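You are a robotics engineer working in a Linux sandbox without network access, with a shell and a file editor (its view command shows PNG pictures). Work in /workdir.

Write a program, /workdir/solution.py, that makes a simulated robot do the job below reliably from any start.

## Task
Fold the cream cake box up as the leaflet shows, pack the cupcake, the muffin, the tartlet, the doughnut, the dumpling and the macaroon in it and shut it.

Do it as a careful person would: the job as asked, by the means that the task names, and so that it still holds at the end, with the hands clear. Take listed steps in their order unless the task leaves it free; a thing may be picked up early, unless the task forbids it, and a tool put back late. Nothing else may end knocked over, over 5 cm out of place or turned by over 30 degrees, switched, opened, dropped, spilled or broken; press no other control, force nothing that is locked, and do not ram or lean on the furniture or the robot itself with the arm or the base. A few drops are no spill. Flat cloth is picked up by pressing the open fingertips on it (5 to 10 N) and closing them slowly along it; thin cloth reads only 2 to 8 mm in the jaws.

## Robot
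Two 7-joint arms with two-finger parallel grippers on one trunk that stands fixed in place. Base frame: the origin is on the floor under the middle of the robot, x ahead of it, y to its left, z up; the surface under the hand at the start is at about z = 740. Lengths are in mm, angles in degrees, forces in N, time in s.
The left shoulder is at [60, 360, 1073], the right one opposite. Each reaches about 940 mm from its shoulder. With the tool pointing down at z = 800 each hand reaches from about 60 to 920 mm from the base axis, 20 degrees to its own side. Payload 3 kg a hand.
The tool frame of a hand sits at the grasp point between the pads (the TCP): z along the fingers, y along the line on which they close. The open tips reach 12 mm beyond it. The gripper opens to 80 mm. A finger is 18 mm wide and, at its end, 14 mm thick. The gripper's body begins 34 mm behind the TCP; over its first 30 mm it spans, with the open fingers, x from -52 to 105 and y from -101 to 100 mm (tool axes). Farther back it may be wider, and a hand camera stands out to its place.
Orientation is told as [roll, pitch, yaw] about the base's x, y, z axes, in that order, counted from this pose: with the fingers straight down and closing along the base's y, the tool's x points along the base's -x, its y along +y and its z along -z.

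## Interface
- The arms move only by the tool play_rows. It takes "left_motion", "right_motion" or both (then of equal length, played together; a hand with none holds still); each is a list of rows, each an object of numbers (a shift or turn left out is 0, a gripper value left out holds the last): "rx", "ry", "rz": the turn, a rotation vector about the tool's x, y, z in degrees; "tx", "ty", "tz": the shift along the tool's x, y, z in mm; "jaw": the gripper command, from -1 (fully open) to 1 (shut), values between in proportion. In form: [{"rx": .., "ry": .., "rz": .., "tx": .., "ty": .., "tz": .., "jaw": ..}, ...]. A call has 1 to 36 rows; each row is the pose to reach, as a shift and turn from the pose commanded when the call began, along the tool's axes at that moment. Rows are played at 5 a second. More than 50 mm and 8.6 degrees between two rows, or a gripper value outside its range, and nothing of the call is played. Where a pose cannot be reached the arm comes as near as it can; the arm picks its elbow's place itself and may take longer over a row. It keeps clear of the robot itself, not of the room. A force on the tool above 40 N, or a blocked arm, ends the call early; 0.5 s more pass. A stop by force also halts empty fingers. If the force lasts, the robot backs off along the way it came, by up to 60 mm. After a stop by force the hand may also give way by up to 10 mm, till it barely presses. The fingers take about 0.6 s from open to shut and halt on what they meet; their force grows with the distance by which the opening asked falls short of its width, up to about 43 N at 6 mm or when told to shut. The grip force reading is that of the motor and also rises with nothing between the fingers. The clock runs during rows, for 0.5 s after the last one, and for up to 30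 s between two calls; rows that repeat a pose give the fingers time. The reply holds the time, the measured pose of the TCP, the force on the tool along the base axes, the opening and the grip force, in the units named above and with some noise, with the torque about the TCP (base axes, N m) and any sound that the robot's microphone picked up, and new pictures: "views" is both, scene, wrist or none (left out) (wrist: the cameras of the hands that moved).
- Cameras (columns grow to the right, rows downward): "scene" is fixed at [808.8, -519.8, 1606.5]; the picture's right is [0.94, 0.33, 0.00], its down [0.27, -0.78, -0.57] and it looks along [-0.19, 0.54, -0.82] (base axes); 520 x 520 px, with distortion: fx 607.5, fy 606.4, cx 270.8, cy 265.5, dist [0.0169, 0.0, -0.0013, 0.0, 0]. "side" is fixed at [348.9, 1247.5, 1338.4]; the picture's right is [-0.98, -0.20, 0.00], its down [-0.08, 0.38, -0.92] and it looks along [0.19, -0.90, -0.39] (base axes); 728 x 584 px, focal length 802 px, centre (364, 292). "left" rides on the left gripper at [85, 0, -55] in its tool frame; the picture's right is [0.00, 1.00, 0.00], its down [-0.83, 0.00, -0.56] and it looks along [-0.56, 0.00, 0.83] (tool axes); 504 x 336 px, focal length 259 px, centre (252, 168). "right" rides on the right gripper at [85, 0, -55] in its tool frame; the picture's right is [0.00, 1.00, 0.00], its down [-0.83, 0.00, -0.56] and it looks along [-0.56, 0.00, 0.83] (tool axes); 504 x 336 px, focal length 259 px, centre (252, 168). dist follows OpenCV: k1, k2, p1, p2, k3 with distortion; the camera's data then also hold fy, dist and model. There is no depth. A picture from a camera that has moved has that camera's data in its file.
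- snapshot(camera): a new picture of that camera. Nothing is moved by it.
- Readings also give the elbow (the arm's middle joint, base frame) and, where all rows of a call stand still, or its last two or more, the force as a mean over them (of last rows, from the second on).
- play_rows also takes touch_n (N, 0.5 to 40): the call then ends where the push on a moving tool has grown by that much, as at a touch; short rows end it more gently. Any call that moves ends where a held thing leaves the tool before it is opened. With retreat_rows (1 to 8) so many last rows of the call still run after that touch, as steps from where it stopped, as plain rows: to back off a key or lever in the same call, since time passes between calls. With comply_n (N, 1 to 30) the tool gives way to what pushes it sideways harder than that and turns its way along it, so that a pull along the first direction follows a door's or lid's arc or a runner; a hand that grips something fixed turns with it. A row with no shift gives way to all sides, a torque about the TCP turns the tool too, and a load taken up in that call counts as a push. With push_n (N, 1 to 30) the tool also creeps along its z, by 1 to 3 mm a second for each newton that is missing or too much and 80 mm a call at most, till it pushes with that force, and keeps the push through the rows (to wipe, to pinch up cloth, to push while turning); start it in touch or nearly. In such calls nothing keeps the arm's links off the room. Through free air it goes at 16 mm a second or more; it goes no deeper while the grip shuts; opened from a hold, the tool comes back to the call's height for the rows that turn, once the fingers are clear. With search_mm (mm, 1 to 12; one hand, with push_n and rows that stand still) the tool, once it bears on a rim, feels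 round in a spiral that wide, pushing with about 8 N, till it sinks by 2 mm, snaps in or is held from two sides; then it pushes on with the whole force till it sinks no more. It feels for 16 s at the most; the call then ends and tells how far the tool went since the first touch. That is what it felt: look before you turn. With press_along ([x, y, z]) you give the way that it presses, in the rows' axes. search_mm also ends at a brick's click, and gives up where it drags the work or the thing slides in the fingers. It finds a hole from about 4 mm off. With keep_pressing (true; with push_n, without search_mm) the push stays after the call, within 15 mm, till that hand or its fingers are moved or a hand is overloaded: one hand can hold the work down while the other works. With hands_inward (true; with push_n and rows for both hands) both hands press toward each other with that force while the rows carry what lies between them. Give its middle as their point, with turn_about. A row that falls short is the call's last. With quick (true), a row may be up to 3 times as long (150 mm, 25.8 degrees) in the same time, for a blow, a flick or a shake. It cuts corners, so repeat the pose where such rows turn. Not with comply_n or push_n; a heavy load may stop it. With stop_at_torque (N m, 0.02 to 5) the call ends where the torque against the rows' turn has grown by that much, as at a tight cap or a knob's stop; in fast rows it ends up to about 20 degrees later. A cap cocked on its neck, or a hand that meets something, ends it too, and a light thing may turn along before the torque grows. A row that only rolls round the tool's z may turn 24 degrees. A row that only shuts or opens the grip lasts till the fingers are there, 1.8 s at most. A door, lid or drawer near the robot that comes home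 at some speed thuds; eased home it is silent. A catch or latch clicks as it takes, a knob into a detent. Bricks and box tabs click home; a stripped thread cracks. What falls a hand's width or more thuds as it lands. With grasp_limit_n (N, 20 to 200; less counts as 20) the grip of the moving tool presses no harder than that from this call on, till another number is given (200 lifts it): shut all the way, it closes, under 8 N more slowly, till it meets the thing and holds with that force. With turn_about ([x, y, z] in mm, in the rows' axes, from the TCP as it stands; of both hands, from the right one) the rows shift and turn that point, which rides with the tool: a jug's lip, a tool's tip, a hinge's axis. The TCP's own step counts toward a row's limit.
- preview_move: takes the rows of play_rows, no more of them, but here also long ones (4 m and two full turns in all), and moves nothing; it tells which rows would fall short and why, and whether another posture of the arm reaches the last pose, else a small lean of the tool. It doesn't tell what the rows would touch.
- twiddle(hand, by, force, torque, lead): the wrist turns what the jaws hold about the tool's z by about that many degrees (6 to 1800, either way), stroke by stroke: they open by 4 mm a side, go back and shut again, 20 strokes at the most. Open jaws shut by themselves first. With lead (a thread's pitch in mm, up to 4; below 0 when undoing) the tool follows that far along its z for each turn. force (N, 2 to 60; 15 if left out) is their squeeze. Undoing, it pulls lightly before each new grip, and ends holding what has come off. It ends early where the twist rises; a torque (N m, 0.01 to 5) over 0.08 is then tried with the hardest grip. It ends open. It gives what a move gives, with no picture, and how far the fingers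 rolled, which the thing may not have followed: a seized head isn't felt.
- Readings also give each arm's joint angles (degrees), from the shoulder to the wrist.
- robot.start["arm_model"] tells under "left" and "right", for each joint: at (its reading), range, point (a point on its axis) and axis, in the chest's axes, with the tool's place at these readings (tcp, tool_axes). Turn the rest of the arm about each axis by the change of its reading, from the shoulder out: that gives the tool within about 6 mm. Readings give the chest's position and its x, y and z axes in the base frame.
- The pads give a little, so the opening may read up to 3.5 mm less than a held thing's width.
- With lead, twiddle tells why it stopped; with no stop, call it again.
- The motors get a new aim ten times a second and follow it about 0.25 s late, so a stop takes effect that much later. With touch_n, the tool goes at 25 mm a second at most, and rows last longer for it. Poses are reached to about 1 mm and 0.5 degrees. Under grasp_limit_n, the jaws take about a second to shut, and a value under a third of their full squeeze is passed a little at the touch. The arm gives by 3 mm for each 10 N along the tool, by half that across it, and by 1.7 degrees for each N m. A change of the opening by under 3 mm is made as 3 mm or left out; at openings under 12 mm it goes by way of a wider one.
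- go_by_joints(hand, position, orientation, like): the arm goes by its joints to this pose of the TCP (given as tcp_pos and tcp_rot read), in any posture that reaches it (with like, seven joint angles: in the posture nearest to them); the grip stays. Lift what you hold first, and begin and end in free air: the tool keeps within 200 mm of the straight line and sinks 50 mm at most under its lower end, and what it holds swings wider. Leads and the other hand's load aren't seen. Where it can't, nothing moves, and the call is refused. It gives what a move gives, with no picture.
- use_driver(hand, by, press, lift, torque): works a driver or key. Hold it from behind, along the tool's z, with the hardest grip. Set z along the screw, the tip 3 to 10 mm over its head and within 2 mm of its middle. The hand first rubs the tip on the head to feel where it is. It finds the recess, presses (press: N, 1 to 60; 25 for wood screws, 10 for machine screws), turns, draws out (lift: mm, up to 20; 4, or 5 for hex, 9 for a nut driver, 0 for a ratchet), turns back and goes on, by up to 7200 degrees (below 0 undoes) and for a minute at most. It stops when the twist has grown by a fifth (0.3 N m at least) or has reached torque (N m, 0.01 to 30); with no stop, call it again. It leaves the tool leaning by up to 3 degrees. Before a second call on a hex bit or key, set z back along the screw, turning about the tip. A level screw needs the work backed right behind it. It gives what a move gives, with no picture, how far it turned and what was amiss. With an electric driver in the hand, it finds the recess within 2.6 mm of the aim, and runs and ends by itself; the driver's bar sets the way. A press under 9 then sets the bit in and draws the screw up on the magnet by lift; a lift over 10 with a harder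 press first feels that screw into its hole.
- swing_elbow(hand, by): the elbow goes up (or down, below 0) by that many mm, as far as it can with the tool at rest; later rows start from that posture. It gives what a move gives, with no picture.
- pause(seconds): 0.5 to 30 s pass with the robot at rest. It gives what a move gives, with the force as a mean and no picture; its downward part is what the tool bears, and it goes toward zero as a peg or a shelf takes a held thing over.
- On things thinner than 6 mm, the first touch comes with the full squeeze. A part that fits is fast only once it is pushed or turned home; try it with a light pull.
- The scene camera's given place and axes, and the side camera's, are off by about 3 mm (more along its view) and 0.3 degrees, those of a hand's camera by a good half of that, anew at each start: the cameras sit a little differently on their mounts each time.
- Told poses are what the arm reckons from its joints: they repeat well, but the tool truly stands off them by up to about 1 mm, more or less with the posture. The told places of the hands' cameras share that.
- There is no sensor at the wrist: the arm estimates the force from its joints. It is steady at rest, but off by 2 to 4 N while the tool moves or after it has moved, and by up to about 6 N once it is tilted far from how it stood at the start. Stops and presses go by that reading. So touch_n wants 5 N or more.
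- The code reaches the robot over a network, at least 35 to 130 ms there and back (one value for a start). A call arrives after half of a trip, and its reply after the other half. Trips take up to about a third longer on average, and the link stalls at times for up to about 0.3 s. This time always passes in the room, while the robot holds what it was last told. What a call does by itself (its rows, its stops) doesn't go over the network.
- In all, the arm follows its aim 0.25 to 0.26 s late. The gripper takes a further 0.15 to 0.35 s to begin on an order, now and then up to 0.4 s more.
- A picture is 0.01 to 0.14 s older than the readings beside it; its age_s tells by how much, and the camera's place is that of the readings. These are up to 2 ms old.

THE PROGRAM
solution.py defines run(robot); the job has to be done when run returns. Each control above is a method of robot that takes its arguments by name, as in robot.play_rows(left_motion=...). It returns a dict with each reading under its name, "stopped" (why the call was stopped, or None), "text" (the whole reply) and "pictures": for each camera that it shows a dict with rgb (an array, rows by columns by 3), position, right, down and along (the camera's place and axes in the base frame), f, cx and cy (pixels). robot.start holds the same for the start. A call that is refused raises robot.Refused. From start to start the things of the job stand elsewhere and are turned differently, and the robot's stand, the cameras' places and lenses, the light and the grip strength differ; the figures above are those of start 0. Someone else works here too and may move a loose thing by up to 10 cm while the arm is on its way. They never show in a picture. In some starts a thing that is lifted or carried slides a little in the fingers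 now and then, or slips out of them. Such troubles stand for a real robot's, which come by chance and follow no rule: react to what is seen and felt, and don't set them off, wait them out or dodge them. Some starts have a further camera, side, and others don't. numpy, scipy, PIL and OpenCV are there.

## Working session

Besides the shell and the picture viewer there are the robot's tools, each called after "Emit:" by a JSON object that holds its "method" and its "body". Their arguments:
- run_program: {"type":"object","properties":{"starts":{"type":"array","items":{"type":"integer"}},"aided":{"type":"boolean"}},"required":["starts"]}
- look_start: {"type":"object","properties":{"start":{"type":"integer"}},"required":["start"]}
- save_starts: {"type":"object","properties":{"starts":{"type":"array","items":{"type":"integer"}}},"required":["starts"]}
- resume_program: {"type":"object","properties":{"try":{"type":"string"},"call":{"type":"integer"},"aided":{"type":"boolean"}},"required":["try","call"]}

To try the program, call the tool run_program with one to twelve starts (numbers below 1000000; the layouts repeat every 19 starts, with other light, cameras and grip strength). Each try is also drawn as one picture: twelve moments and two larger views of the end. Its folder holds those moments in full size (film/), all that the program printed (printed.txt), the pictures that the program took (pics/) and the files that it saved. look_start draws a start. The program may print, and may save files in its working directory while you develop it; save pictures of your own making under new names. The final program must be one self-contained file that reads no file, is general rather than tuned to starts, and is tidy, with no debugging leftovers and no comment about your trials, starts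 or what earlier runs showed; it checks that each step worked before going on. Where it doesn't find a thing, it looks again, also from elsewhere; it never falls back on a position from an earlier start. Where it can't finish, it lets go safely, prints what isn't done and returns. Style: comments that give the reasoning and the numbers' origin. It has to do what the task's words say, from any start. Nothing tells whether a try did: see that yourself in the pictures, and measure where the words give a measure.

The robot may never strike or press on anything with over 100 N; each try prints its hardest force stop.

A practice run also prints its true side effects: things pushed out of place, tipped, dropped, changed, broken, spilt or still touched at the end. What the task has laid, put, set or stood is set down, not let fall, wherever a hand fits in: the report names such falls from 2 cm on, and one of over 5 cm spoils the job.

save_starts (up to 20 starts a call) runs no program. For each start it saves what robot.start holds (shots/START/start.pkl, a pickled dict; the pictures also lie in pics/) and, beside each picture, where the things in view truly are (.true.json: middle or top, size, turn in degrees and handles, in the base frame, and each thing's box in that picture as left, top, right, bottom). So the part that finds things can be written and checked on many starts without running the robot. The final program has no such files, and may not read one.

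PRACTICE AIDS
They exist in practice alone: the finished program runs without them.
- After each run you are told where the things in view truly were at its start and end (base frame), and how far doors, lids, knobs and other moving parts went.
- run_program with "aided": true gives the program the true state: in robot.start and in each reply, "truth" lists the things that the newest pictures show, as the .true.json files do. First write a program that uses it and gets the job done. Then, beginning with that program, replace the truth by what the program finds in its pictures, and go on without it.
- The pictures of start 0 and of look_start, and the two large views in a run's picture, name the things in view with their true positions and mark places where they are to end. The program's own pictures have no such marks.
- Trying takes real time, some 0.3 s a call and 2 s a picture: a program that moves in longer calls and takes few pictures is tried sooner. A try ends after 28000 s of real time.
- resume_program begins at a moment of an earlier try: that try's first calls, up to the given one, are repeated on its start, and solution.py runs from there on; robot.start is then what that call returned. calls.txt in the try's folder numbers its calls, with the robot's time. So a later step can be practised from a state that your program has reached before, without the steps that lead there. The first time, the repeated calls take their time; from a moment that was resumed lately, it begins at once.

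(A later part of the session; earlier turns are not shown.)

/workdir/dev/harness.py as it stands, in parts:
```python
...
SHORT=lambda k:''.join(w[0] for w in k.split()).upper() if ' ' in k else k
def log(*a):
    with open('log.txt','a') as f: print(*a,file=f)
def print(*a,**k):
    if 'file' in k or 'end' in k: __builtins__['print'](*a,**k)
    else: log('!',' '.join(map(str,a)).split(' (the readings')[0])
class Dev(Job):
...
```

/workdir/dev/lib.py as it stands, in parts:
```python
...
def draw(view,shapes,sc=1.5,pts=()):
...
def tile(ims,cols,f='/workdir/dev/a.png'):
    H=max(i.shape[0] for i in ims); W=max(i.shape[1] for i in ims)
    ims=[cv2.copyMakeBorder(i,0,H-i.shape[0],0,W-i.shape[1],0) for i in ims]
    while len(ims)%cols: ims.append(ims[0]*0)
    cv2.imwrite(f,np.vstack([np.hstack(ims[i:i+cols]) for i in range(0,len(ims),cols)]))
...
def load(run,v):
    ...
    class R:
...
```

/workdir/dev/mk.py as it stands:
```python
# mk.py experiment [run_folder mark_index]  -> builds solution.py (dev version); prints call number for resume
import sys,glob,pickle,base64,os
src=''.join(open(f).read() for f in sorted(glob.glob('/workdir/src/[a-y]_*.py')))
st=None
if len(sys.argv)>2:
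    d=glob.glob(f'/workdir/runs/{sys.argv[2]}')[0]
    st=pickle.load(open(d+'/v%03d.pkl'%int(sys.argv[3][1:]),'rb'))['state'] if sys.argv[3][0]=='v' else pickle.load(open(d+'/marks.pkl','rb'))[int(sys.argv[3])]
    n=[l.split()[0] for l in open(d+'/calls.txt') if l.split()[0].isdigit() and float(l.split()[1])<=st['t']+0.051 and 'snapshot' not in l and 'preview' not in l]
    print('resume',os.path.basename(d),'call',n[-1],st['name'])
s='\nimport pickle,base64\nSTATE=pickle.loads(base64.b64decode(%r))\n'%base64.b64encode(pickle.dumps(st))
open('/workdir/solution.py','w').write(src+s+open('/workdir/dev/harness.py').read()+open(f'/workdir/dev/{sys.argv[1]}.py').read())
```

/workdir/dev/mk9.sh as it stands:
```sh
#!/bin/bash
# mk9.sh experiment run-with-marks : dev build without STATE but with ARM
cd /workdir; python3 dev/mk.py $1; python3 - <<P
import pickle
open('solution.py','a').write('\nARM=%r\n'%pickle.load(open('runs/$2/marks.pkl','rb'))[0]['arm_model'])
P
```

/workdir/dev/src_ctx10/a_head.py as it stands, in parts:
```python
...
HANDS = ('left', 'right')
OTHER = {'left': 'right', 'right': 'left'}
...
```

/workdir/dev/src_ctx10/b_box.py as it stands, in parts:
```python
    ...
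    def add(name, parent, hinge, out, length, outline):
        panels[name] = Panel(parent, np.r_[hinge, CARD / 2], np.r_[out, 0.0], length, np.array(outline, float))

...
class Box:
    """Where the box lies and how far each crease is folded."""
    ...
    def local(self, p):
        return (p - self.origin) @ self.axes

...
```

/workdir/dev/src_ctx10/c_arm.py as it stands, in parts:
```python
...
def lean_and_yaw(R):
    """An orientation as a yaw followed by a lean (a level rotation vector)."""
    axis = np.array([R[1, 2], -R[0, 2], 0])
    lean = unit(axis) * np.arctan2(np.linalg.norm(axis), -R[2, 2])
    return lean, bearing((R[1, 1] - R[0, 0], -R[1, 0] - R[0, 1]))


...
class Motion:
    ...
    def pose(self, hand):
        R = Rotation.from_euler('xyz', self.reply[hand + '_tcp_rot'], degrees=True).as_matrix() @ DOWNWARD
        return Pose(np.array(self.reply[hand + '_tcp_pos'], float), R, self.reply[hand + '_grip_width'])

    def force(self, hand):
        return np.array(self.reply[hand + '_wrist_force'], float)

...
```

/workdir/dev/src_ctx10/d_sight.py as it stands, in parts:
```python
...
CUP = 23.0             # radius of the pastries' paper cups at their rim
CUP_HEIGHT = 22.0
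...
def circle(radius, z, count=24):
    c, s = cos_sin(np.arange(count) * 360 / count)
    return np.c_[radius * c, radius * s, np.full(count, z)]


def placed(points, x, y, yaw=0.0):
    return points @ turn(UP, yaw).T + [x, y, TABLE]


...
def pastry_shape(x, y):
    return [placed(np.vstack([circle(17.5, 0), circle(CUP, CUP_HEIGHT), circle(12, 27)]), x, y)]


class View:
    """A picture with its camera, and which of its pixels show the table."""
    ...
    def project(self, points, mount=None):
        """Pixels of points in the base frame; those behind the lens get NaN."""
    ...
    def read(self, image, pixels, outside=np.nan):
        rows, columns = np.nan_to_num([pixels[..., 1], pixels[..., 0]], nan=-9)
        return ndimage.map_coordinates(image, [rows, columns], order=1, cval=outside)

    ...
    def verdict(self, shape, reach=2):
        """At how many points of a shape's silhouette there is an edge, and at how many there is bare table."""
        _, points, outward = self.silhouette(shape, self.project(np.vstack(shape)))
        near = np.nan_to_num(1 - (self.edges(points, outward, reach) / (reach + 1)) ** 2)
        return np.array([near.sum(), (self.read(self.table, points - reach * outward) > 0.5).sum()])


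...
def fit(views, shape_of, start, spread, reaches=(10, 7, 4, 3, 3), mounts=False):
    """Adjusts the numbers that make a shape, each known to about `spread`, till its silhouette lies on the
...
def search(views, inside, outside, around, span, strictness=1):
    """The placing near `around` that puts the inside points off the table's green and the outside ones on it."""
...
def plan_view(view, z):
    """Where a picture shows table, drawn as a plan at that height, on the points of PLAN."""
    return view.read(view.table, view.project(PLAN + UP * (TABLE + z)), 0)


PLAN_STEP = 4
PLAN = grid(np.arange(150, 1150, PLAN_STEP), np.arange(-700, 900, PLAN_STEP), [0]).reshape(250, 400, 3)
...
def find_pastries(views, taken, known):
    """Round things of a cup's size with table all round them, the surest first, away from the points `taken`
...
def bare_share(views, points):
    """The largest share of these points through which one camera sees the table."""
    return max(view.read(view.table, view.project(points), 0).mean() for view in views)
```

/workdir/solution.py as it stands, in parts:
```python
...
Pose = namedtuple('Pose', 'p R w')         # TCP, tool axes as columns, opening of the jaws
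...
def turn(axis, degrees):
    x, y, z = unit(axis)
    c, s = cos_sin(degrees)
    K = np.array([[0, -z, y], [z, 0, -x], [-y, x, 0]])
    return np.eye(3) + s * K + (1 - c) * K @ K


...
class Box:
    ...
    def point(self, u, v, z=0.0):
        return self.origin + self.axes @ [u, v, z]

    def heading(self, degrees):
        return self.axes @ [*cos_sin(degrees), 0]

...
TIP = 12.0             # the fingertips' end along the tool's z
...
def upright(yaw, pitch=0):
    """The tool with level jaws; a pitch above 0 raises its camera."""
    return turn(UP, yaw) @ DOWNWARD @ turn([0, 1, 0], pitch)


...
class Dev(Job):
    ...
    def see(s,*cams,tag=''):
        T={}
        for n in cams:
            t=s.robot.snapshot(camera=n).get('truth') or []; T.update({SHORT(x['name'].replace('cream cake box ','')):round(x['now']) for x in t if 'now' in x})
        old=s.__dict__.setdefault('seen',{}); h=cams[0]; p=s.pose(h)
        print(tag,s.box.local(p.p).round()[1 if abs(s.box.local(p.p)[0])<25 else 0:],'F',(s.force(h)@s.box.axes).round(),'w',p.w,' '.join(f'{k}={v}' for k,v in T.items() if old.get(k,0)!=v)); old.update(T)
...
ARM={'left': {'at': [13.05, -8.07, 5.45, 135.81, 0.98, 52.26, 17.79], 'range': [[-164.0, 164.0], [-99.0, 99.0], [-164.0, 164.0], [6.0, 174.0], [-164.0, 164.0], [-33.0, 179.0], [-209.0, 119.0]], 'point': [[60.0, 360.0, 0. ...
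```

Emit:
{"method": "resume_program", "body": {"try": "125_start103", "call": 347, "aided": true}}

```text
start 103: the program ran to its end; ended at 634 s after 33 calls; force stops 0; side effects: none; picture: runs/127_start103/film.png
truly, at the start (base frame, mm): cream cake box middle [662.0, 133.0, 741.0], turned -3.0 degrees; cupcake middle [519.0, -62.0, 754.0], turned -92.0 degrees; cream cake box inside top [663.0, 135.0, 743.0], turned -3.0 degrees; muffin middle [491.0, -217.0, 755.0], turned 9.0 degrees; tartlet middle [425.0, -32.0, 752.0], turned 10.0 degrees; doughnut middle [654.0, -116.0, 754.0], turned -1.0 degrees; dumpling middle [582.0, -167.0, 755.0], turned -97.0 degrees; macaroon middle [710.0, -196.0, 755.0], turned 151.0 degrees; cream cake box left back ear middle [547.0, 236.0, 741.0], turned to 0.0 degrees (shut 90.0, open 0.0); cream cake box left side middle [542.0, 139.0, 741.0], turned to 0.0 degrees (shut 90.0, open 0.0); cream cake box left lid wing middle [560.0, 332.0, 741.0], turned to 0.0 degrees (shut 90.0, open 0.0); cream cake box back wall middle [667.0, 232.0, 741.0], turned to -0.0 degrees (shut 90.0, open 0.0); cream cake box left front ear middle [538.0, 39.0, 741.0], turned to -0.0 degrees (shut 90.0, open 0.0); cream cake box lid middle [671.0, 325.0, 741.0], turned to 0.0 degrees (shut 90.0, open 0.0); cream cake box front wall middle [658.0, 35.0, 741.0], turned to -0.0 degrees (shut 90.0, open 0.0); cream cake box wall top middle [657.0, 10.0, 741.0], turned to -0.0 degrees (shut 90.0, open 0.0)
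truly, at the end (base frame, mm): cream cake box middle [592.0, 182.0, 742.0], turned -6.0 degrees; cupcake middle [519.0, -62.0, 754.0], turned -92.0 degrees; cream cake box inside top [592.0, 183.0, 743.0], turned -6.0 degrees; muffin middle [491.0, -217.0, 755.0], turned 9.0 degrees; tartlet middle [425.0, -32.0, 752.0], turned 10.0 degrees; doughnut middle [654.0, -116.0, 754.0], turned -1.0 degrees; dumpling middle [582.0, -167.0, 755.0], turned -97.0 degrees; macaroon middle [710.0, -196.0, 755.0], turned 151.0 degrees; cream cake box wall top middle [584.0, 109.0, 785.0], turned to 87.3 degrees (shut 90.0, open 0.0); cream cake box back wall middle [603.0, 279.0, 742.0], turned to -0.0 degrees (shut 90.0, open 0.0); cream cake box inner wall middle [584.0, 112.0, 764.0], turned to 91.8 degrees (shut 90.0, open 0.0); cream cake box front wall middle [584.0, 105.0, 763.0], turned to 89.3 degrees (shut 90.0, open 0.0); cream cake box left back ear middle [526.0, 267.0, 763.0], turned to 81.0 degrees (shut 90.0, open 0.0); cream cake box right back ear middle [675.0, 250.0, 763.0], turned to 80.5 degrees (shut 90.0, open 0.0); cream cake box left front ear middle [513.0, 117.0, 763.0], turned to 89.5 degrees (shut 90.0, open 0.0); cream cake box right front ear middle [655.0, 101.0, 763.0], turned to 89.5 degrees (shut 90.0, open 0.0)
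truly, parts that move: cream cake box left back ear turns from 90 (shut) to 0 (open) degrees: 0 at the start, -40.5 to 141.5 on the way, 81 at the end; cream cake box left side turns from 90 (shut) to 0 (open) degrees: 0 at the start, -0.1 to 151.4 on the way, 82.6 at the end; cream cake box left lid wing turns from 90 (shut) to 0 (open) degrees: 0 at the start, 0 to 0.1 on the way, 0.1 at the end; cream cake box back wall turns from 90 (shut) to 0 (open) degrees: -0 at the start, -0.1 to 0.9 on the way, -0 at the end; cream cake box left front ear turns from 90 (shut) to 0 (open) degrees: -0 at the start, -39.9 to 128.6 on the way, 89.5 at the end; cream cake box lid turns from 90 (shut) to 0 (open) degrees: 0 at the start, -0.1 to 0.1 on the way, 0.1 at the end; cream cake box front wall turns from 90 (shut) to 0 (open) degrees: -0 at the start, -0.1 to 90 on the way, 89.3 at the end; cream cake box wall top turns from 90 (shut) to 0 (open) degrees: -0 at the start, -0 to 98.4 on the way, 87.3 at the end
```

```bash
cd /workdir && grep '^!' runs/127*/log.txt
```

```text
! yaw diff 0.4 pos [ -0.1 -64.   16.8] nominal [  0.4 -64.3  15. ]
!  [-64.  17.] F [-1.  0.  6.] w 28.3 IW=55 FW=90 WT=98 LFE=90 RFE=90 LBE=81 RBE=81
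! g13.6 c0 [-72.  19.] F [-2.  1.  2.] w 15.0 FW=89 IW=98 BW=1 WT=73
! g23.8 c0 [-74.  19.] F [ 1. -0.  2.] w 9.1 FW=90 IW=108 BW=0 RBE=80
! g23.7 c0 [-73.  17.] F [-1. -3. 13.] w 9.4 IW=107 WT=74
! g0.1 c0 [-66.  20.] F [-0.  0.  1.] w 24.1 IW=102 WT=77
! g31.4 c0 [-73.  70.] F [-1.  2.  1.] w 0.0 IW=101
! g32.0 c2 [-74.  58.] F [-1.  0. 24.] w 0.0 WT=87 IW=92
! g31.9 c2 [-73.  67.] F [-0.  0. -2.] w 0.0 FW=89
```

```bash
cd /workdir && cat > dev/y10.py <<'E'
def run(robot):
    robot.start['arm_model']=ARM
    d=Dev(robot)
    hand=min(HANDS,key=lambda h:d.pose(h).p[1]); p=d.pose(hand)
    t={}
    for c in ('scene',hand,OTHER[hand]):
        t.update({x['name']:x for x in robot.snapshot(camera=c)['truth']})
    b=t['cream cake box']; true=Box(*b['centre'][:2],b['yaw'])
    print(hand,true.local(p.p),p.w,d.reply[hand+'_grip_force'],d.force(hand)@true.axes,b['centre'],b['tilt'],lean_and_yaw(p.R)[1]-b['yaw'],{SHORT(k[15:]):x['now'] for k,x in t.items() if 'now' in x})
E
dev/mk9.sh y10 126_start103
```

```text
(no output)
```

Emit:
{"method": "resume_program", "body": {"try": "125_start103", "call": 350, "aided": true}}

```text
start 103: the program ran to its end; ended at 620 s after 3 calls; force stops 0; side effects: order box front is still touched; order box inner is still touched; picture: runs/128_start103/film.png
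truly, at the start (base frame, mm): cream cake box middle [662.0, 133.0, 741.0], turned -3.0 degrees; cupcake middle [519.0, -62.0, 754.0], turned -92.0 degrees; cream cake box inside top [663.0, 135.0, 743.0], turned -3.0 degrees; muffin middle [491.0, -217.0, 755.0], turned 9.0 degrees; tartlet middle [425.0, -32.0, 752.0], turned 10.0 degrees; doughnut middle [654.0, -116.0, 754.0], turned -1.0 degrees; dumpling middle [582.0, -167.0, 755.0], turned -97.0 degrees; macaroon middle [710.0, -196.0, 755.0], turned 151.0 degrees; cream cake box left back ear middle [547.0, 236.0, 741.0], turned to 0.0 degrees (shut 90.0, open 0.0); cream cake box left side middle [542.0, 139.0, 741.0], turned to 0.0 degrees (shut 90.0, open 0.0); cream cake box left lid wing middle [560.0, 332.0, 741.0], turned to 0.0 degrees (shut 90.0, open 0.0); cream cake box back wall middle [667.0, 232.0, 741.0], turned to -0.0 degrees (shut 90.0, open 0.0); cream cake box left front ear middle [538.0, 39.0, 741.0], turned to -0.0 degrees (shut 90.0, open 0.0); cream cake box lid middle [671.0, 325.0, 741.0], turned to 0.0 degrees (shut 90.0, open 0.0); cream cake box front wall middle [658.0, 35.0, 741.0], turned to -0.0 degrees (shut 90.0, open 0.0); cream cake box wall top middle [657.0, 10.0, 741.0], turned to -0.0 degrees (shut 90.0, open 0.0)
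truly, at the end (base frame, mm): cream cake box middle [592.0, 182.0, 742.0], turned -6.0 degrees; cupcake middle [519.0, -62.0, 754.0], turned -92.0 degrees; cream cake box inside top [592.0, 184.0, 743.0], turned -6.0 degrees; muffin middle [491.0, -217.0, 755.0], turned 9.0 degrees; tartlet middle [425.0, -32.0, 752.0], turned 10.0 degrees; doughnut middle [654.0, -116.0, 754.0], turned -1.0 degrees; dumpling middle [582.0, -167.0, 755.0], turned -97.0 degrees; macaroon middle [710.0, -196.0, 755.0], turned 151.0 degrees; cream cake box front wall middle [583.0, 106.0, 763.0], turned to 89.9 degrees (shut 90.0, open 0.0); cream cake box inner wall middle [584.0, 112.0, 766.0], turned to 108.7 degrees (shut 90.0, open 0.0); cream cake box back wall middle [603.0, 280.0, 742.0], turned to -0.0 degrees (shut 90.0, open 0.0); cream cake box wall top middle [584.0, 109.0, 786.0], turned to 71.4 degrees (shut 90.0, open 0.0); cream cake box left front ear middle [512.0, 117.0, 763.0], turned to 89.6 degrees (shut 90.0, open 0.0); cream cake box right front ear middle [655.0, 101.0, 763.0], turned to 89.6 degrees (shut 90.0, open 0.0); cream cake box left back ear middle [526.0, 267.0, 763.0], turned to 81.0 degrees (shut 90.0, open 0.0); cream cake box right back ear middle [675.0, 250.0, 763.0], turned to 80.5 degrees (shut 90.0, open 0.0)
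truly, parts that move: cream cake box left back ear turns from 90 (shut) to 0 (open) degrees: 0 at the start, 0 to 81.1 on the way, 81 at the end; cream cake box left side turns from 90 (shut) to 0 (open) degrees: 0 at the start, 0 to 90.4 on the way, 90.3 at the end; cream cake box left lid wing turns from 90 (shut) to 0 (open) degrees: 0 at the start, 0 to 0 on the way, 0 at the end; cream cake box back wall turns from 90 (shut) to 0 (open) degrees: -0 at the start, -0 to 0.9 on the way, -0 at the end; cream cake box left front ear turns from 90 (shut) to 0 (open) degrees: -0 at the start, -0 to 89.6 on the way, 89.6 at the end; cream cake box lid turns from 90 (shut) to 0 (open) degrees: 0 at the start, 0 to 0.1 on the way, 0 at the end; cream cake box front wall turns from 90 (shut) to 0 (open) degrees: -0 at the start, -0 to 90 on the way, 89.9 at the end; cream cake box wall top turns from 90 (shut) to 0 (open) degrees: -0 at the start, -0 to 97.6 on the way, 71.4 at the end
```

Emit:
{"method": "resume_program", "body": {"try": "125_start105", "call": 458, "aided": true}}

```text
start 105: the program ran to its end; ended at 714 s after 3 calls; force stops 0; side effects: order box front is still touched; order box inner is still touched; picture: runs/129_start105/film.png
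truly, at the start (base frame, mm): cream cake box middle [636.0, 63.0, 741.0], turned -12.0 degrees; cupcake middle [492.0, -151.0, 754.0], turned -154.0 degrees; cream cake box inside top [637.0, 65.0, 743.0], turned -12.0 degrees; muffin middle [591.0, -186.0, 755.0], turned -128.0 degrees; tartlet middle [471.0, -275.0, 752.0], turned 101.0 degrees; doughnut middle [559.0, -358.0, 754.0], turned 46.0 degrees; dumpling middle [818.0, -194.0, 755.0], turned 92.0 degrees; macaroon middle [716.0, -247.0, 755.0], turned -104.0 degrees; cream cake box left side middle [518.0, 89.0, 741.0], turned to 0.0 degrees (shut 90.0, open 0.0); cream cake box left front ear middle [497.0, -9.0, 741.0], turned to -0.0 degrees (shut 90.0, open 0.0); cream cake box left back ear middle [539.0, 184.0, 741.0], turned to 0.0 degrees (shut 90.0, open 0.0); cream cake box front wall middle [615.0, -33.0, 741.0], turned to -0.0 degrees (shut 90.0, open 0.0); cream cake box wall top middle [610.0, -57.0, 741.0], turned to -0.0 degrees (shut 90.0, open 0.0); cream cake box inner wall middle [605.0, -81.0, 741.0], turned to 0.0 degrees (shut 90.0, open 0.0); cream cake box back wall middle [657.0, 159.0, 741.0], turned to -0.0 degrees (shut 90.0, open 0.0); cream cake box left lid wing middle [569.0, 276.0, 741.0], turned to 0.0 degrees (shut 90.0, open 0.0)
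truly, at the end (base frame, mm): cream cake box middle [617.0, 76.0, 742.0], turned -11.0 degrees; cupcake middle [492.0, -151.0, 754.0], turned -154.0 degrees; cream cake box inside top [617.0, 78.0, 743.0], turned -11.0 degrees; muffin middle [668.0, -140.0, 755.0], turned -127.0 degrees; tartlet middle [471.0, -275.0, 752.0], turned 101.0 degrees; doughnut middle [559.0, -358.0, 754.0], turned 46.0 degrees; dumpling middle [818.0, -194.0, 755.0], turned 92.0 degrees; macaroon middle [716.0, -247.0, 755.0], turned -104.0 degrees; cream cake box front wall middle [602.0, 1.0, 763.0], turned to 89.9 degrees (shut 90.0, open 0.0); cream cake box inner wall middle [603.0, 7.0, 766.0], turned to 109.2 degrees (shut 90.0, open 0.0); cream cake box back wall middle [636.0, 172.0, 742.0], turned to -0.2 degrees (shut 90.0, open 0.0); cream cake box wall top middle [603.0, 4.0, 786.0], turned to 70.9 degrees (shut 90.0, open 0.0); cream cake box left front ear middle [532.0, 18.0, 763.0], turned to 89.6 degrees (shut 90.0, open 0.0); cream cake box right front ear middle [673.0, -10.0, 763.0], turned to 89.6 degrees (shut 90.0, open 0.0); cream cake box left back ear middle [558.0, 166.0, 763.0], turned to 80.1 degrees (shut 90.0, open 0.0); cream cake box right back ear middle [705.0, 137.0, 763.0], turned to 80.9 degrees (shut 90.0, open 0.0)
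truly, parts that move: cream cake box left side turns from 90 (shut) to 0 (open) degrees: 0 at the start, 0 to 150.5 on the way, 84.6 at the end; cream cake box left front ear turns from 90 (shut) to 0 (open) degrees: -0 at the start, -44.5 to 129.2 on the way, 89.6 at the end; cream cake box left back ear turns from 90 (shut) to 0 (open) degrees: 0 at the start, -44.4 to 141.4 on the way, 80.1 at the end; cream cake box front wall turns from 90 (shut) to 0 (open) degrees: -0 at the start, -0.1 to 90 on the way, 89.9 at the end; cream cake box wall top turns from 90 (shut) to 0 (open) degrees: -0 at the start, -0 to 98.5 on the way, 70.9 at the end; cream cake box inner wall turns from 90 (shut) to 0 (open) degrees: 0 at the start, -1.6 to 110.7 on the way, 109.2 at the end; cream cake box back wall turns from 90 (shut) to 0 (open) degrees: -0 at the start, -0.2 to 0.9 on the way, -0.2 at the end; cream cake box left lid wing turns from 90 (shut) to 0 (open) degrees: 0 at the start, 0 to 0.2 on the way, 0.2 at the end
```

```bash
cd /workdir && grep '^!' runs/12[89]*/log.txt
```

```text
runs/128_start103/log.txt:! right [ -1.1 -73.   16.4] 9.1 25.8 [-2.5 -4.  12.8] [592.0, 182.0, 742.0] 0 179.59982546685328 {'FW': 89.9, 'IW': 108.8, 'BW': -0.0, 'WT': 71.4, 'LBE': 81.0, 'RBE': 80.5, 'lid': 0.0, 'LS': 90.3, 'LFE': 89.6, 'RFE': 89.6}
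runs/129_start105/log.txt:! right [ -2.7 -73.4  17.3] 9.3 18.1 [-1.8 -0.6 11.6] [617.0, 76.0, 742.0] 0 0.00034906655927890995 {'FW': 89.9, 'IW': 109.2, 'BW': -0.2, 'WT': 70.9, 'LFE': 89.6, 'RFE': 89.6, 'LBE': 80.1, 'RBE': 80.9}
```

```bash
cd /workdir; grep -h -A3 'w 9\.[0-9] ' runs/124_*/log.txt runs/112_*/log.txt | grep -v '^--' | awk '/ w 9\./{n++; if(n%2==0) print}' | sed 's/| oF.*//' | head -20
```

```text
  r 648.1 [  0.6 -74.6  15.3] e [ 0.6 -1.   4.3] F [-2.7 -5.1 14.1] w 9.3 15.2 
  r 791.3 [  1.3 -72.6  15.5] e [1.3 0.9 4.5] F [-2.6 -3.4  7.5] w 9.4 10.8 
  r 699.6 [ -0.6 -73.1  16.6] e [-0.6  0.5  5.6] F [-0.6 -2.6 13.6] w 9.3 18.9 
  r 696.5 [  1.6 -72.6  17.4] e [1.6 0.9 6.4] F [-1.5  0.9 11.5] w 9.5 12.6 
  r 996.5 [  1.2 -73.8  16. ] e [ 1.2 -0.3  5. ] F [-3.3 -1.4 10.7] w 9.5 16.8 
  r 633.4 [  0.7 -73.6  16.8] e [ 0.7 -0.   5.8] F [-1.9 -2.3 12.7] w 9.5 15.5 
  r 605.0 [  0.8 -73.   18.1] e [0.8 0.5 7.1] F [-1.1 -4.1 12.8] w 9.4 18.1 
  r 638.9 [ -0.2 -74.8  16.4] e [-0.2 -1.3  5.4] F [-1.8 -2.4 13.2] w 9.2 16.2 
  r 823.0 [  0.9 -73.1  16.7] e [0.9 0.4 5.7] F [-2.6 -3.1 10.4] w 9.4 14.9 
  r 1185.0 [ -2.7 -73.6  16.5] e [-2.7 -0.   5.5] F [-4.2 -1.1 11.6] w 9.3 17.9 
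  r 668.0 [  0.4 -73.4  18.6] e [0.4 0.1 7.6] F [-0.5 -4.9 14.4] w 9.4 20.4 
  r 728.6 [ -0.1 -73.7  18. ] e [-0.1 -0.2 -1. ] F [-1.6  1.9  1.7] w 9.2 21.1 
  r 685.4 [  0.5 -73.3  18.5] e [ 0.5  0.3 -0.5] F [ 0.8  4.2 -0.1] w 9.2 10.0 
  r 1003.9 [ -1.3 -73.5  17.8] e [-1.3  0.1 -1.2] F [-1.   3.3 -2.4] w 9.3 7.6 
```

```bash
cd /workdir && python3 - <<'E'
import glob,re
for f in sorted(glob.glob('runs/1[012][0-9]_*/log.txt')):
    L=open(f).read().split('\n')
    for i,l in enumerate(L):
        if 'click' in l:
            prev=[x for x in L[max(0,i-6):i+2] if ' w 9.' in x]
            n=L[i+1]; m=re.search(r'w ([\d.]+)',n)
            print(f.split('/')[1],l.count('click'),'in step w',m and m[1],[re.search(r'w ([\d.]+ [\d.]+)',x)[1] for x in prev])
E
```

```text
103_start1 2 in step w 0.0 ['9.3 12.8', '9.3 13.7']
103_start2 2 in step w 24.0 ['9.2 12.1', '9.5 11.6']
105_start0 2 in step w 0.0 ['9.3 17.6', '9.3 18.0']
105_start3 2 in step w 0.0 ['9.4 18.5', '9.4 18.8']
105_start8 2 in step w 0.0 ['9.2 24.3', '9.2 23.6']
112_start10 2 in step w 0.0 ['9.4 15.9', '9.4 14.9']
112_start12 2 in step w 0.0 ['9.3 18.4', '9.3 17.9']
112_start13 2 in step w 0.0 ['9.4 20.5', '9.4 20.4']
112_start14 2 in step w 0.0 []
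112_start15 2 in step w 0.0 ['9.2 21.1', '9.2 20.3']
112_start16 2 in step w 9.2 ['9.2 10.0', '9.2 10.4']
112_start9 2 in step w 9.3 ['9.3 7.6', '9.3 7.4']
115_start15 2 in step w 0.0 ['9.2 17.4', '9.2 17.1']
117_start12 2 in step w 0.0 ['9.3 21.8', '9.3 22.1']
120_start12 2 in step w 13.3 []
122_start15 2 in step w 0.0 ['9.2 16.6', '9.2 17.4']
124_start1 2 in step w 9.3 ['9.3 14.6', '9.3 15.2']
124_start11 2 in step w 0.0 ['9.4 10.5', '9.4 10.8']
124_start12 2 in step w 0.0 ['9.3 18.6', '9.3 18.9']
124_start17 2 in step w 9.5 ['9.5 12.8', '9.5 12.6']
124_start18 2 in step w 0.0 ['9.2 16.6', '9.5 16.8']
124_start2 2 in step w 0.0 ['9.5 15.7', '9.5 15.5']
124_start3 2 in step w 0.0 ['9.4 18.6', '9.4 18.1']
124_start4 2 in step w 0.0 ['9.2 16.2', '9.2 16.2']
126_start103 2 in step w 0.0 ['9.4 18.0', '9.4 18.4']
126_start105 2 in step w 0.0 ['9.1 18.2', '9.3 18.0']Traceback (most recent call last):
  File "<stdin>", line 8, in <module>
TypeError: 'NoneType' object is not subscriptable
```

```bash
cd /workdir && cat > dev/y11.py <<'E'
def run(robot):
    robot.start['arm_model']=ARM
    d=Dev(robot)
    hand=min(HANDS,key=lambda h:d.pose(h).p[1]); p=d.pose(hand)
    t={}
    for c in ('scene',hand):
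        t.update({x['name']:x for x in robot.snapshot(camera=c)['truth']})
    b=t['cream cake box']
    yaw=lean_and_yaw(p.R)[1]; byaw=b['yaw']+((yaw-b['yaw']+90)%180-90)
    d.box=Box(*b['centre'][:2],byaw); R=upright(yaw)
    def at(z,w,pitch=0,roll=0):
        tool=turn(d.box.heading(180),roll)@R@turn([0,1,0],pitch)
        return Pose(d.box.point(0,-78.3+max(w,9.5)/2,z)-TIP*tool[:,2],tool,w)
    d.aim[hand]=at(-1,6.6)
    o=OTHER[hand]; d.aim[o]=d.aim[o]._replace(w=0)
    def move(tag,*a,**k):
        d.move(hand,*a,**k); d.see(hand,'scene',tag=f"{tag} g{d.reply[hand+'_grip_force']} c{d.clicks}")
    exec(EXP)
E
dev/mk9.sh y11 126_start103; cat >> solution.py <<'E'
EXP='''
for r in (3,6,9,12,0): move(r,[at(-1,6.6,0,r)]*2,2)
'''
E
```

```text
(no output)
```

Emit:
{"method": "resume_program", "body": {"try": "125_start103", "call": 350, "aided": true}}

```text
start 103: the program ran to its end; ended at 627 s after 17 calls; force stops 0; side effects: order box front is still touched; order box inner is still touched; picture: runs/130_start103/film.png
truly, at the start (base frame, mm): cream cake box middle [662.0, 133.0, 741.0], turned -3.0 degrees; cupcake middle [519.0, -62.0, 754.0], turned -92.0 degrees; cream cake box inside top [663.0, 135.0, 743.0], turned -3.0 degrees; muffin middle [491.0, -217.0, 755.0], turned 9.0 degrees; tartlet middle [425.0, -32.0, 752.0], turned 10.0 degrees; doughnut middle [654.0, -116.0, 754.0], turned -1.0 degrees; dumpling middle [582.0, -167.0, 755.0], turned -97.0 degrees; macaroon middle [710.0, -196.0, 755.0], turned 151.0 degrees; cream cake box left back ear middle [547.0, 236.0, 741.0], turned to 0.0 degrees (shut 90.0, open 0.0); cream cake box left side middle [542.0, 139.0, 741.0], turned to 0.0 degrees (shut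 90.0, open 0.0); cream cake box left lid wing middle [560.0, 332.0, 741.0], turned to 0.0 degrees (shut 90.0, open 0.0); cream cake box back wall middle [667.0, 232.0, 741.0], turned to -0.0 degrees (shut 90.0, open 0.0); cream cake box left front ear middle [538.0, 39.0, 741.0], turned to -0.0 degrees (shut 90.0, open 0.0); cream cake box lid middle [671.0, 325.0, 741.0], turned to 0.0 degrees (shut 90.0, open 0.0); cream cake box front wall middle [658.0, 35.0, 741.0], turned to -0.0 degrees (shut 90.0, open 0.0); cream cake box wall top middle [657.0, 10.0, 741.0], turned to -0.0 degrees (shut 90.0, open 0.0)
truly, at the end (base frame, mm): cream cake box middle [592.0, 183.0, 742.0], turned -6.0 degrees; cupcake middle [519.0, -62.0, 754.0], turned -92.0 degrees; cream cake box inside top [592.0, 185.0, 743.0], turned -6.0 degrees; muffin middle [491.0, -217.0, 755.0], turned 9.0 degrees; tartlet middle [425.0, -32.0, 752.0], turned 10.0 degrees; doughnut middle [654.0, -116.0, 754.0], turned -1.0 degrees; dumpling middle [582.0, -167.0, 755.0], turned -97.0 degrees; macaroon middle [710.0, -196.0, 755.0], turned 151.0 degrees; cream cake box front wall middle [584.0, 107.0, 763.0], turned to 89.6 degrees (shut 90.0, open 0.0); cream cake box inner wall middle [585.0, 113.0, 765.0], turned to 102.4 degrees (shut 90.0, open 0.0); cream cake box back wall middle [603.0, 281.0, 742.0], turned to -0.1 degrees (shut 90.0, open 0.0); cream cake box wall top middle [584.0, 110.0, 785.0], turned to 78.0 degrees (shut 90.0, open 0.0); cream cake box left back ear middle [526.0, 268.0, 763.0], turned to 81.0 degrees (shut 90.0, open 0.0); cream cake box right back ear middle [675.0, 252.0, 763.0], turned to 80.5 degrees (shut 90.0, open 0.0); cream cake box lid middle [613.0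, 374.0, 742.0], turned to 0.0 degrees (shut 90.0, open 0.0); cream cake box left side middle [494.0, 194.0, 763.0], turned to 90.3 degrees (shut 90.0, open 0.0)
truly, parts that move: cream cake box left back ear turns from 90 (shut) to 0 (open) degrees: 0 at the start, 0 to 81.1 on the way, 81 at the end; cream cake box left side turns from 90 (shut) to 0 (open) degrees: 0 at the start, 0 to 90.4 on the way, 90.3 at the end; cream cake box left lid wing turns from 90 (shut) to 0 (open) degrees: 0 at the start, 0 to 0 on the way, 0 at the end; cream cake box back wall turns from 90 (shut) to 0 (open) degrees: -0 at the start, -0.1 to 0.9 on the way, -0.1 at the end; cream cake box left front ear turns from 90 (shut) to 0 (open) degrees: -0 at the start, -0 to -0 on the way, -0 at the end; cream cake box lid turns from 90 (shut) to 0 (open) degrees: 0 at the start, 0 to 0.1 on the way, 0 at the end; cream cake box front wall turns from 90 (shut) to 0 (open) degrees: -0 at the start, -0 to 90.6 on the way, 89.6 at the end; cream cake box wall top turns from 90 (shut) to 0 (open) degrees: -0 at the start, -0 to 97.6 on the way, 78 at the end
```

```bash
cd /workdir && grep -h '^!' runs/130*/log.txt
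```

```text
! 3 g26.2 c0 [-72.  16.] F [-3. -0.  9.] w 9.4 FW=90 IW=106 WT=74 LBE=81 RBE=80 LS=90
! 6 g22.6 c0 [-71.  16.] F [1. 1. 9.] w 10.1 FW=91 IW=103 WT=77
! 9 g25.6 c0 [-70.  16.] F [-0. -1. 10.] w 10.5 IW=102 WT=78
! 12 g28.5 c0 [-69.  16.] F [-1. -3. 10.] w 11.5 
! 0 g20.0 c0 [-72.  16.] F [1. 2. 7.] w 9.4 FW=90
```

```bash
cd /workdir && cat dev/lib.py; ls runs/125_start108/pics/*.png | tail -24 | xargs -n1 basename | paste -sd' '; cat runs/125_start108/pics/$(ls runs/125_start108/pics | grep right.json | tail -1)
```

```text
import glob,pickle,json,time,sys
exec(''.join(open(f).read() for f in sorted(glob.glob('/workdir/src/[a-y]_*.py'))))
np.set_printoptions(suppress=True,linewidth=200,precision=1)
def draw(view,shapes,sc=1.5,pts=()):
    im=cv2.resize(np.ascontiguousarray(np.asarray(view.picture['rgb'])[...,::-1]),None,fx=sc,fy=sc,interpolation=cv2.INTER_CUBIC)
    for sh in shapes:
        px=view.project(np.vstack(sh)); mix,P,out=view.silhouette(sh,px); e=view.edges(P,out,3)
        for q,x in zip(P,e): cv2.circle(im,tuple(int(round(v)) for v in (q+.5)*sc-.5),1,(255,0,0) if abs(x)<1.2 else (0,0,255),-1)
    for p in pts:
        for q in view.project(p):
            if np.isfinite(q).all(): cv2.circle(im,tuple(int(round(v)) for v in (q+.5)*sc-.5),1,(255,0,255),-1)
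    return im
def tile(ims,cols,f='/workdir/dev/a.png'):
    H=max(i.shape[0] for i in ims); W=max(i.shape[1] for i in ims)
    ims=[cv2.copyMakeBorder(i,0,H-i.shape[0],0,W-i.shape[1],0) for i in ims]
    while len(ims)%cols: ims.append(ims[0]*0)
    cv2.imwrite(f,np.vstack([np.hstack(ims[i:i+cols]) for i in range(0,len(ims),cols)]))
def shot(n,cams=('scene','left','right')):
    s=pickle.load(open(f'/workdir/shots/{n}/start.pkl','rb')); T={t['name']:t for c in('scene','side','left','right') for t in json.load(open(f'/workdir/shots/{n}/pics/000_{c}.true.json'))['things']}
    return [View(c,s['pictures'][c],np.zeros(6)) for c in cams],T,s
FOOD=('cupcake','muffin','tartlet','doughnut','dumpling','macaroon')
def load(run,v):
    d=pickle.load(open(f'/workdir/runs/{run}/v{v:03}.pkl','rb')); st=d['state']
    class R:
        Refused=KeyError
        start=dict(st['reply'],arm_model=st['arm_model'])
        def preview_move(s,**k): return {'text':''}
    s=Job(R()); s.aim={h:Pose(*p) for h,p in st['aim'].items()}; s.box=Box(*st['box']); s.__dict__.update(st['keep'])
    return s,[View(n,p,s.mounts[n]) for n,p in d['pics'].items()],d['T']
938_scene.png 939_left.png 940_right.png 946_scene.png 947_left.png 952_scene.png 953_left.png 954_right.png 959_scene.png 960_left.png 961_right.png 967_scene.png 968_left.png 973_scene.png 974_left.png 975_right.png 980_scene.png 981_left.png 982_right.png 988_scene.png 989_left.png 994_scene.png 995_left.png 996_right.png
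{"position": [527.7, -75.3, 1096.0], "right": [-1.0, 0.0021, 0.0031], "down": [0.0034, 0.8307, 0.5567], "along": [-0.0015, 0.5567, -0.8308], "f": 258.9, "cx": 252.0, "cy": 168.0, "age_s": 0.073}
```

```bash
cd /workdir && cat >> dev/lib.py <<'E'
def pic(run,name):
    p=json.load(open(f'/workdir/runs/{run}/pics/{name}.json')); p['rgb']=cv2.imread(f'/workdir/runs/{run}/pics/{name}.png')[...,::-1]; p['position']=np.array(p['position'])
    return View(name.split('_')[1],p,np.zeros(6))
E
cat > dev/t.py <<'E'
exec(open('/workdir/dev/lib.py').read())
ims=[]
for n in ('989_left',):
    v=pic('125_start108',n); spot=fit([v],lambda p:pastry_shape(*p),np.array([765.,52]),[6,6]); print(spot,v.verdict(pastry_shape(*spot),4),v.picture['position'])
    print(find_pastries([pic('125_start108','988_scene'),v],np.zeros((1,3)),[np.array([765.,52])]))
    ims+=[draw(v,[pastry_shape(*spot)],1.2),cv2.resize(cv2.cvtColor((v.table*255).astype(np.uint8),cv2.COLOR_GRAY2BGR),None,fx=1.2,fy=1.2)]
tile(ims,2)
E
python3 dev/t.py
```

```text
[765.  52.] [0. 0.] [337.6 837.2 928.9]
[array([766.,  52.])]
```

View /workdir/dev/a.png

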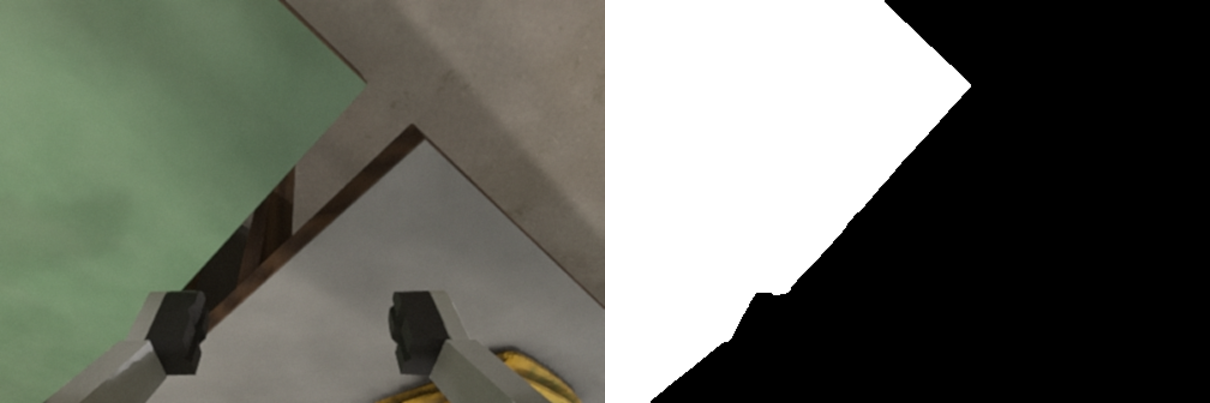

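```bash
cd /workdir && ls runs/125_start108/pics/*.png | xargs -n1 basename | sort -n | sed -n '1,12p' | paste -sd' '; cat > dev/t.py <<'E'
exec(open('/workdir/dev/lib.py').read())
def votes(views,P):
    radius = np.hypot(*(np.mgrid[-8:9, -8:9] * PLAN_STEP))
    disc, ring = (mask / mask.sum() for mask in (radius <= CUP - 5, (radius >= CUP + 3) & (radius <= CUP + 9)))
    V=[np.maximum(cv2.filter2D(t, -1, ring) - 0.25, 0) - 3 * cv2.filter2D(t, -1, disc) for t in (plan_view(v,CUP_HEIGHT) for v in views)]
    for p in P:
        i=np.unravel_index(np.argmin(np.linalg.norm(PLAN[...,:2]-p,axis=2)),PLAN.shape[:2]); print(p,[round(float(x[i]),2) for x in V])
V=[pic('125_start108',n) for n in '973_scene 974_left 975_right 980_scene 981_left 982_right'.split()]
P=find_pastries(V,np.zeros((1,3)),[]); votes(V,P+[np.array([765,52])])
V0=[pic('125_start108',n) for n in '000_left 000_right 007_left 008_right 014_scene 015_left 016_right'.split()]
votes(V0,find_pastries(V0,np.zeros((1,3)),[])+[np.array([765,52])])
tile([draw(v,[],0.75,[placed(circle(23,22),*p) for p in P[:1]+[(765,52)]]) for v in [V[1],V[2],V[4],V[5]]]+[cv2.resize(draw(V[3],[],1,[placed(circle(23,22),*p) for p in P[:1]+[(765,52)]]),(252,252))],3)
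E
python3 dev/t.py
```

```text
000_left.png 000_right.png 000_scene.png 000_side.png 006_scene.png 007_left.png 008_right.png 014_scene.png 015_left.png 016_right.png 023_scene.png 024_left.png
[758. 896.] [0.33, 0.0, 0.0, 0.33, 0.0, -0.0]
[802. 380.] [0.26, 0.21, 0.0, 0.24, -0.06, 0.0]
[406. 896.] [0.3, -0.0, -0.0, 0.3, 0.0, -0.0]
[954. 404.] [0.23, -0.0, -0.0, 0.25, -0.0, -0.0]
[762.  52.] [-0.24, 0.06, 0.43, 0.46, -0.23, 0.01]
[438. 144.] [0.06, -0.0, 0.18, 0.07, 0.13, -0.0]
[765  52] [-0.15, 0.0, 0.26, 0.41, -0.09, 0.02]
[626.  -4.] [0.44, 0.63, 0.32, 0.52, 0.35, 0.17, 0.42]
[482.  48.] [0.1, 0.59, 0.4, 0.39, 0.35, 0.13, 0.73]
[ 662. -112.] [-0.0, 0.69, 0.31, 0.58, 0.44, 0.0, -0.0]
[ 558. -156.] [-0.0, 0.75, 0.09, 0.55, 0.4, 0.0, -0.0]
[ 742. -128.] [-0.0, 0.43, 0.26, 0.28, 0.24, -0.0, 0.0]
[762.  56.] [0.52, 0.22, -0.25, -0.12, -0.0, -0.22, 0.44]
[765  52] [0.49, 0.12, -0.23, -0.1, -0.0, 0.0, 0.21]
```

View /workdir/dev/a.png

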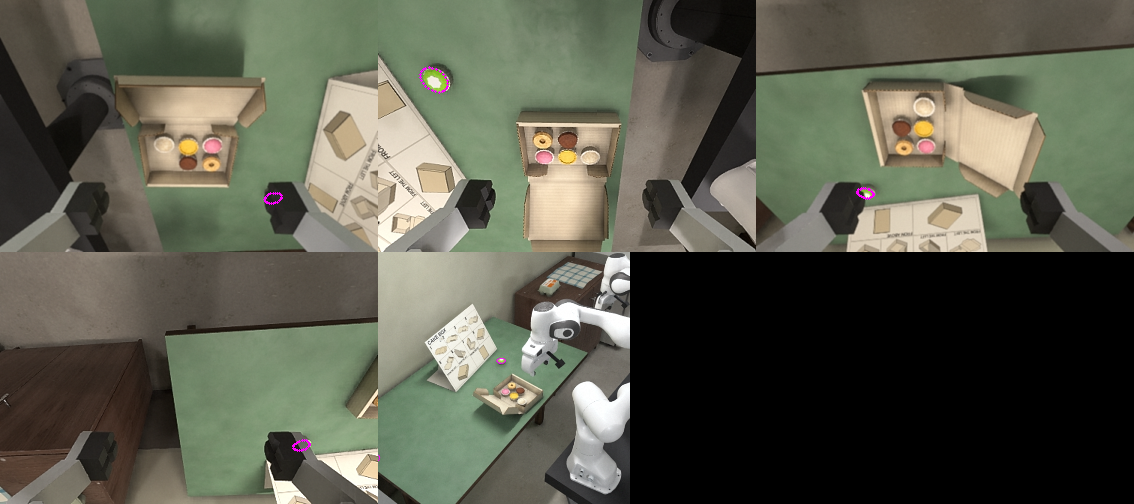

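```bash
cd /workdir
cat > dev/t.py <<'E'
exec(open('/workdir/dev/lib.py').read())
from multiprocessing import Pool
def one(f):
    d=pickle.load(open(f,'rb')); T=d['T']; out=[]
    if 'cupcake' not in T or T['cupcake']['centre'][2]>755: return out
    for n,p in d['pics'].items():
        v=View(n,p,d['state']['keep']['mounts'][n]); c=T['cupcake']['centre'][:2]
        px=v.project(placed(circle(14,22),*c)); s=v.read(v.table,px,0); s15=bare_share([v],placed(circle(14,15),*c))
        if s.mean()>0.1:
            o=v.project(placed(circle(40,0),*c)); m=v.read(v.table,o,0)>0.9; g=v.rgb[...,1]
            if m.any(): out.append((round(float(s15),2),round(float(s.mean()),2),round(float(np.median(v.read(g,px)[s>0.5])/np.percentile(v.read(g,o)[m],75)),2),round(float(np.median(v.read(g,px)[s>0.5])/np.median(g[v.table>0])),2),round(float(np.percentile(g[cv2.erode(v.table,np.ones((9,9)))>0],99.5)/np.median(g[v.table>0])),2),f[14:],n))
    return out
F=sorted(glob.glob('/workdir/runs/1[012][245]_*/v*.pkl'))[::3]
with Pool(8) as P: R=sum(P.map(one,F),[])
print(len(F),len(R),sum(r[0]>=0.3 for r in R)); R.sort(reverse=True)
seen=set()
for r in R:
    k=r[5].split('/')[0]
    if k not in seen: seen.add(k); print(r)
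E
nproc; python3 dev/t.py 2>/dev/null
```

```text
2
584 126 1
(0.72, 0.52, 0.42, 0.25, 1.07, '112_start9/v067.pkl', 'scene')
(0.23, 0.12, 1.5, 0.78, 1.16, '124_start18/v023.pkl', 'scene')
(0.14, 0.12, 1.59, 1.65, 1.17, '112_start12/v012.pkl', 'right')
(0.1, 0.29, 1.71, 1.65, 1.16, '112_start16/v024.pkl', 'scene')
(0.1, 0.14, 1.49, 1.52, 1.18, '124_start12/v028.pkl', 'right')
(0.05, 0.16, 1.5, 1.59, 1.09, '112_start13/v010.pkl', 'left')
(0.04, 0.16, 1.63, 1.72, 1.13, '105_start8/v001.pkl', 'right')
(0.03, 0.18, 1.65, 1.69, 1.15, '112_start14/v058.pkl', 'left')
(0.03, 0.1, 1.65, 1.39, 1.18, '124_start3/v051.pkl', 'left')
(0.02, 0.11, 1.4, 1.24, 1.12, '124_start2/v042.pkl', 'left')
(0.01, 0.18, 1.71, 1.47, 1.23, '124_start1/v057.pkl', 'scene')
(0.01, 0.12, 1.65, 1.71, 1.14, '112_start11/v001.pkl', 'right')
(0.01, 0.12, 0.74, 0.73, 1.22, '124_start11/v036.pkl', 'scene')
(0.0, 0.17, 1.65, 1.57, 1.19, '105_start3/v046.pkl', 'left')
(0.0, 0.17, 1.4, 1.02, 1.2, '124_start4/v053.pkl', 'left')
(0.0, 0.12, 1.6, 1.17, 1.14, '105_start5/v007.pkl', 'scene')
(0.0, 0.1, 1.54, 1.21, 1.14, '124_start17/v036.pkl', 'left')
```

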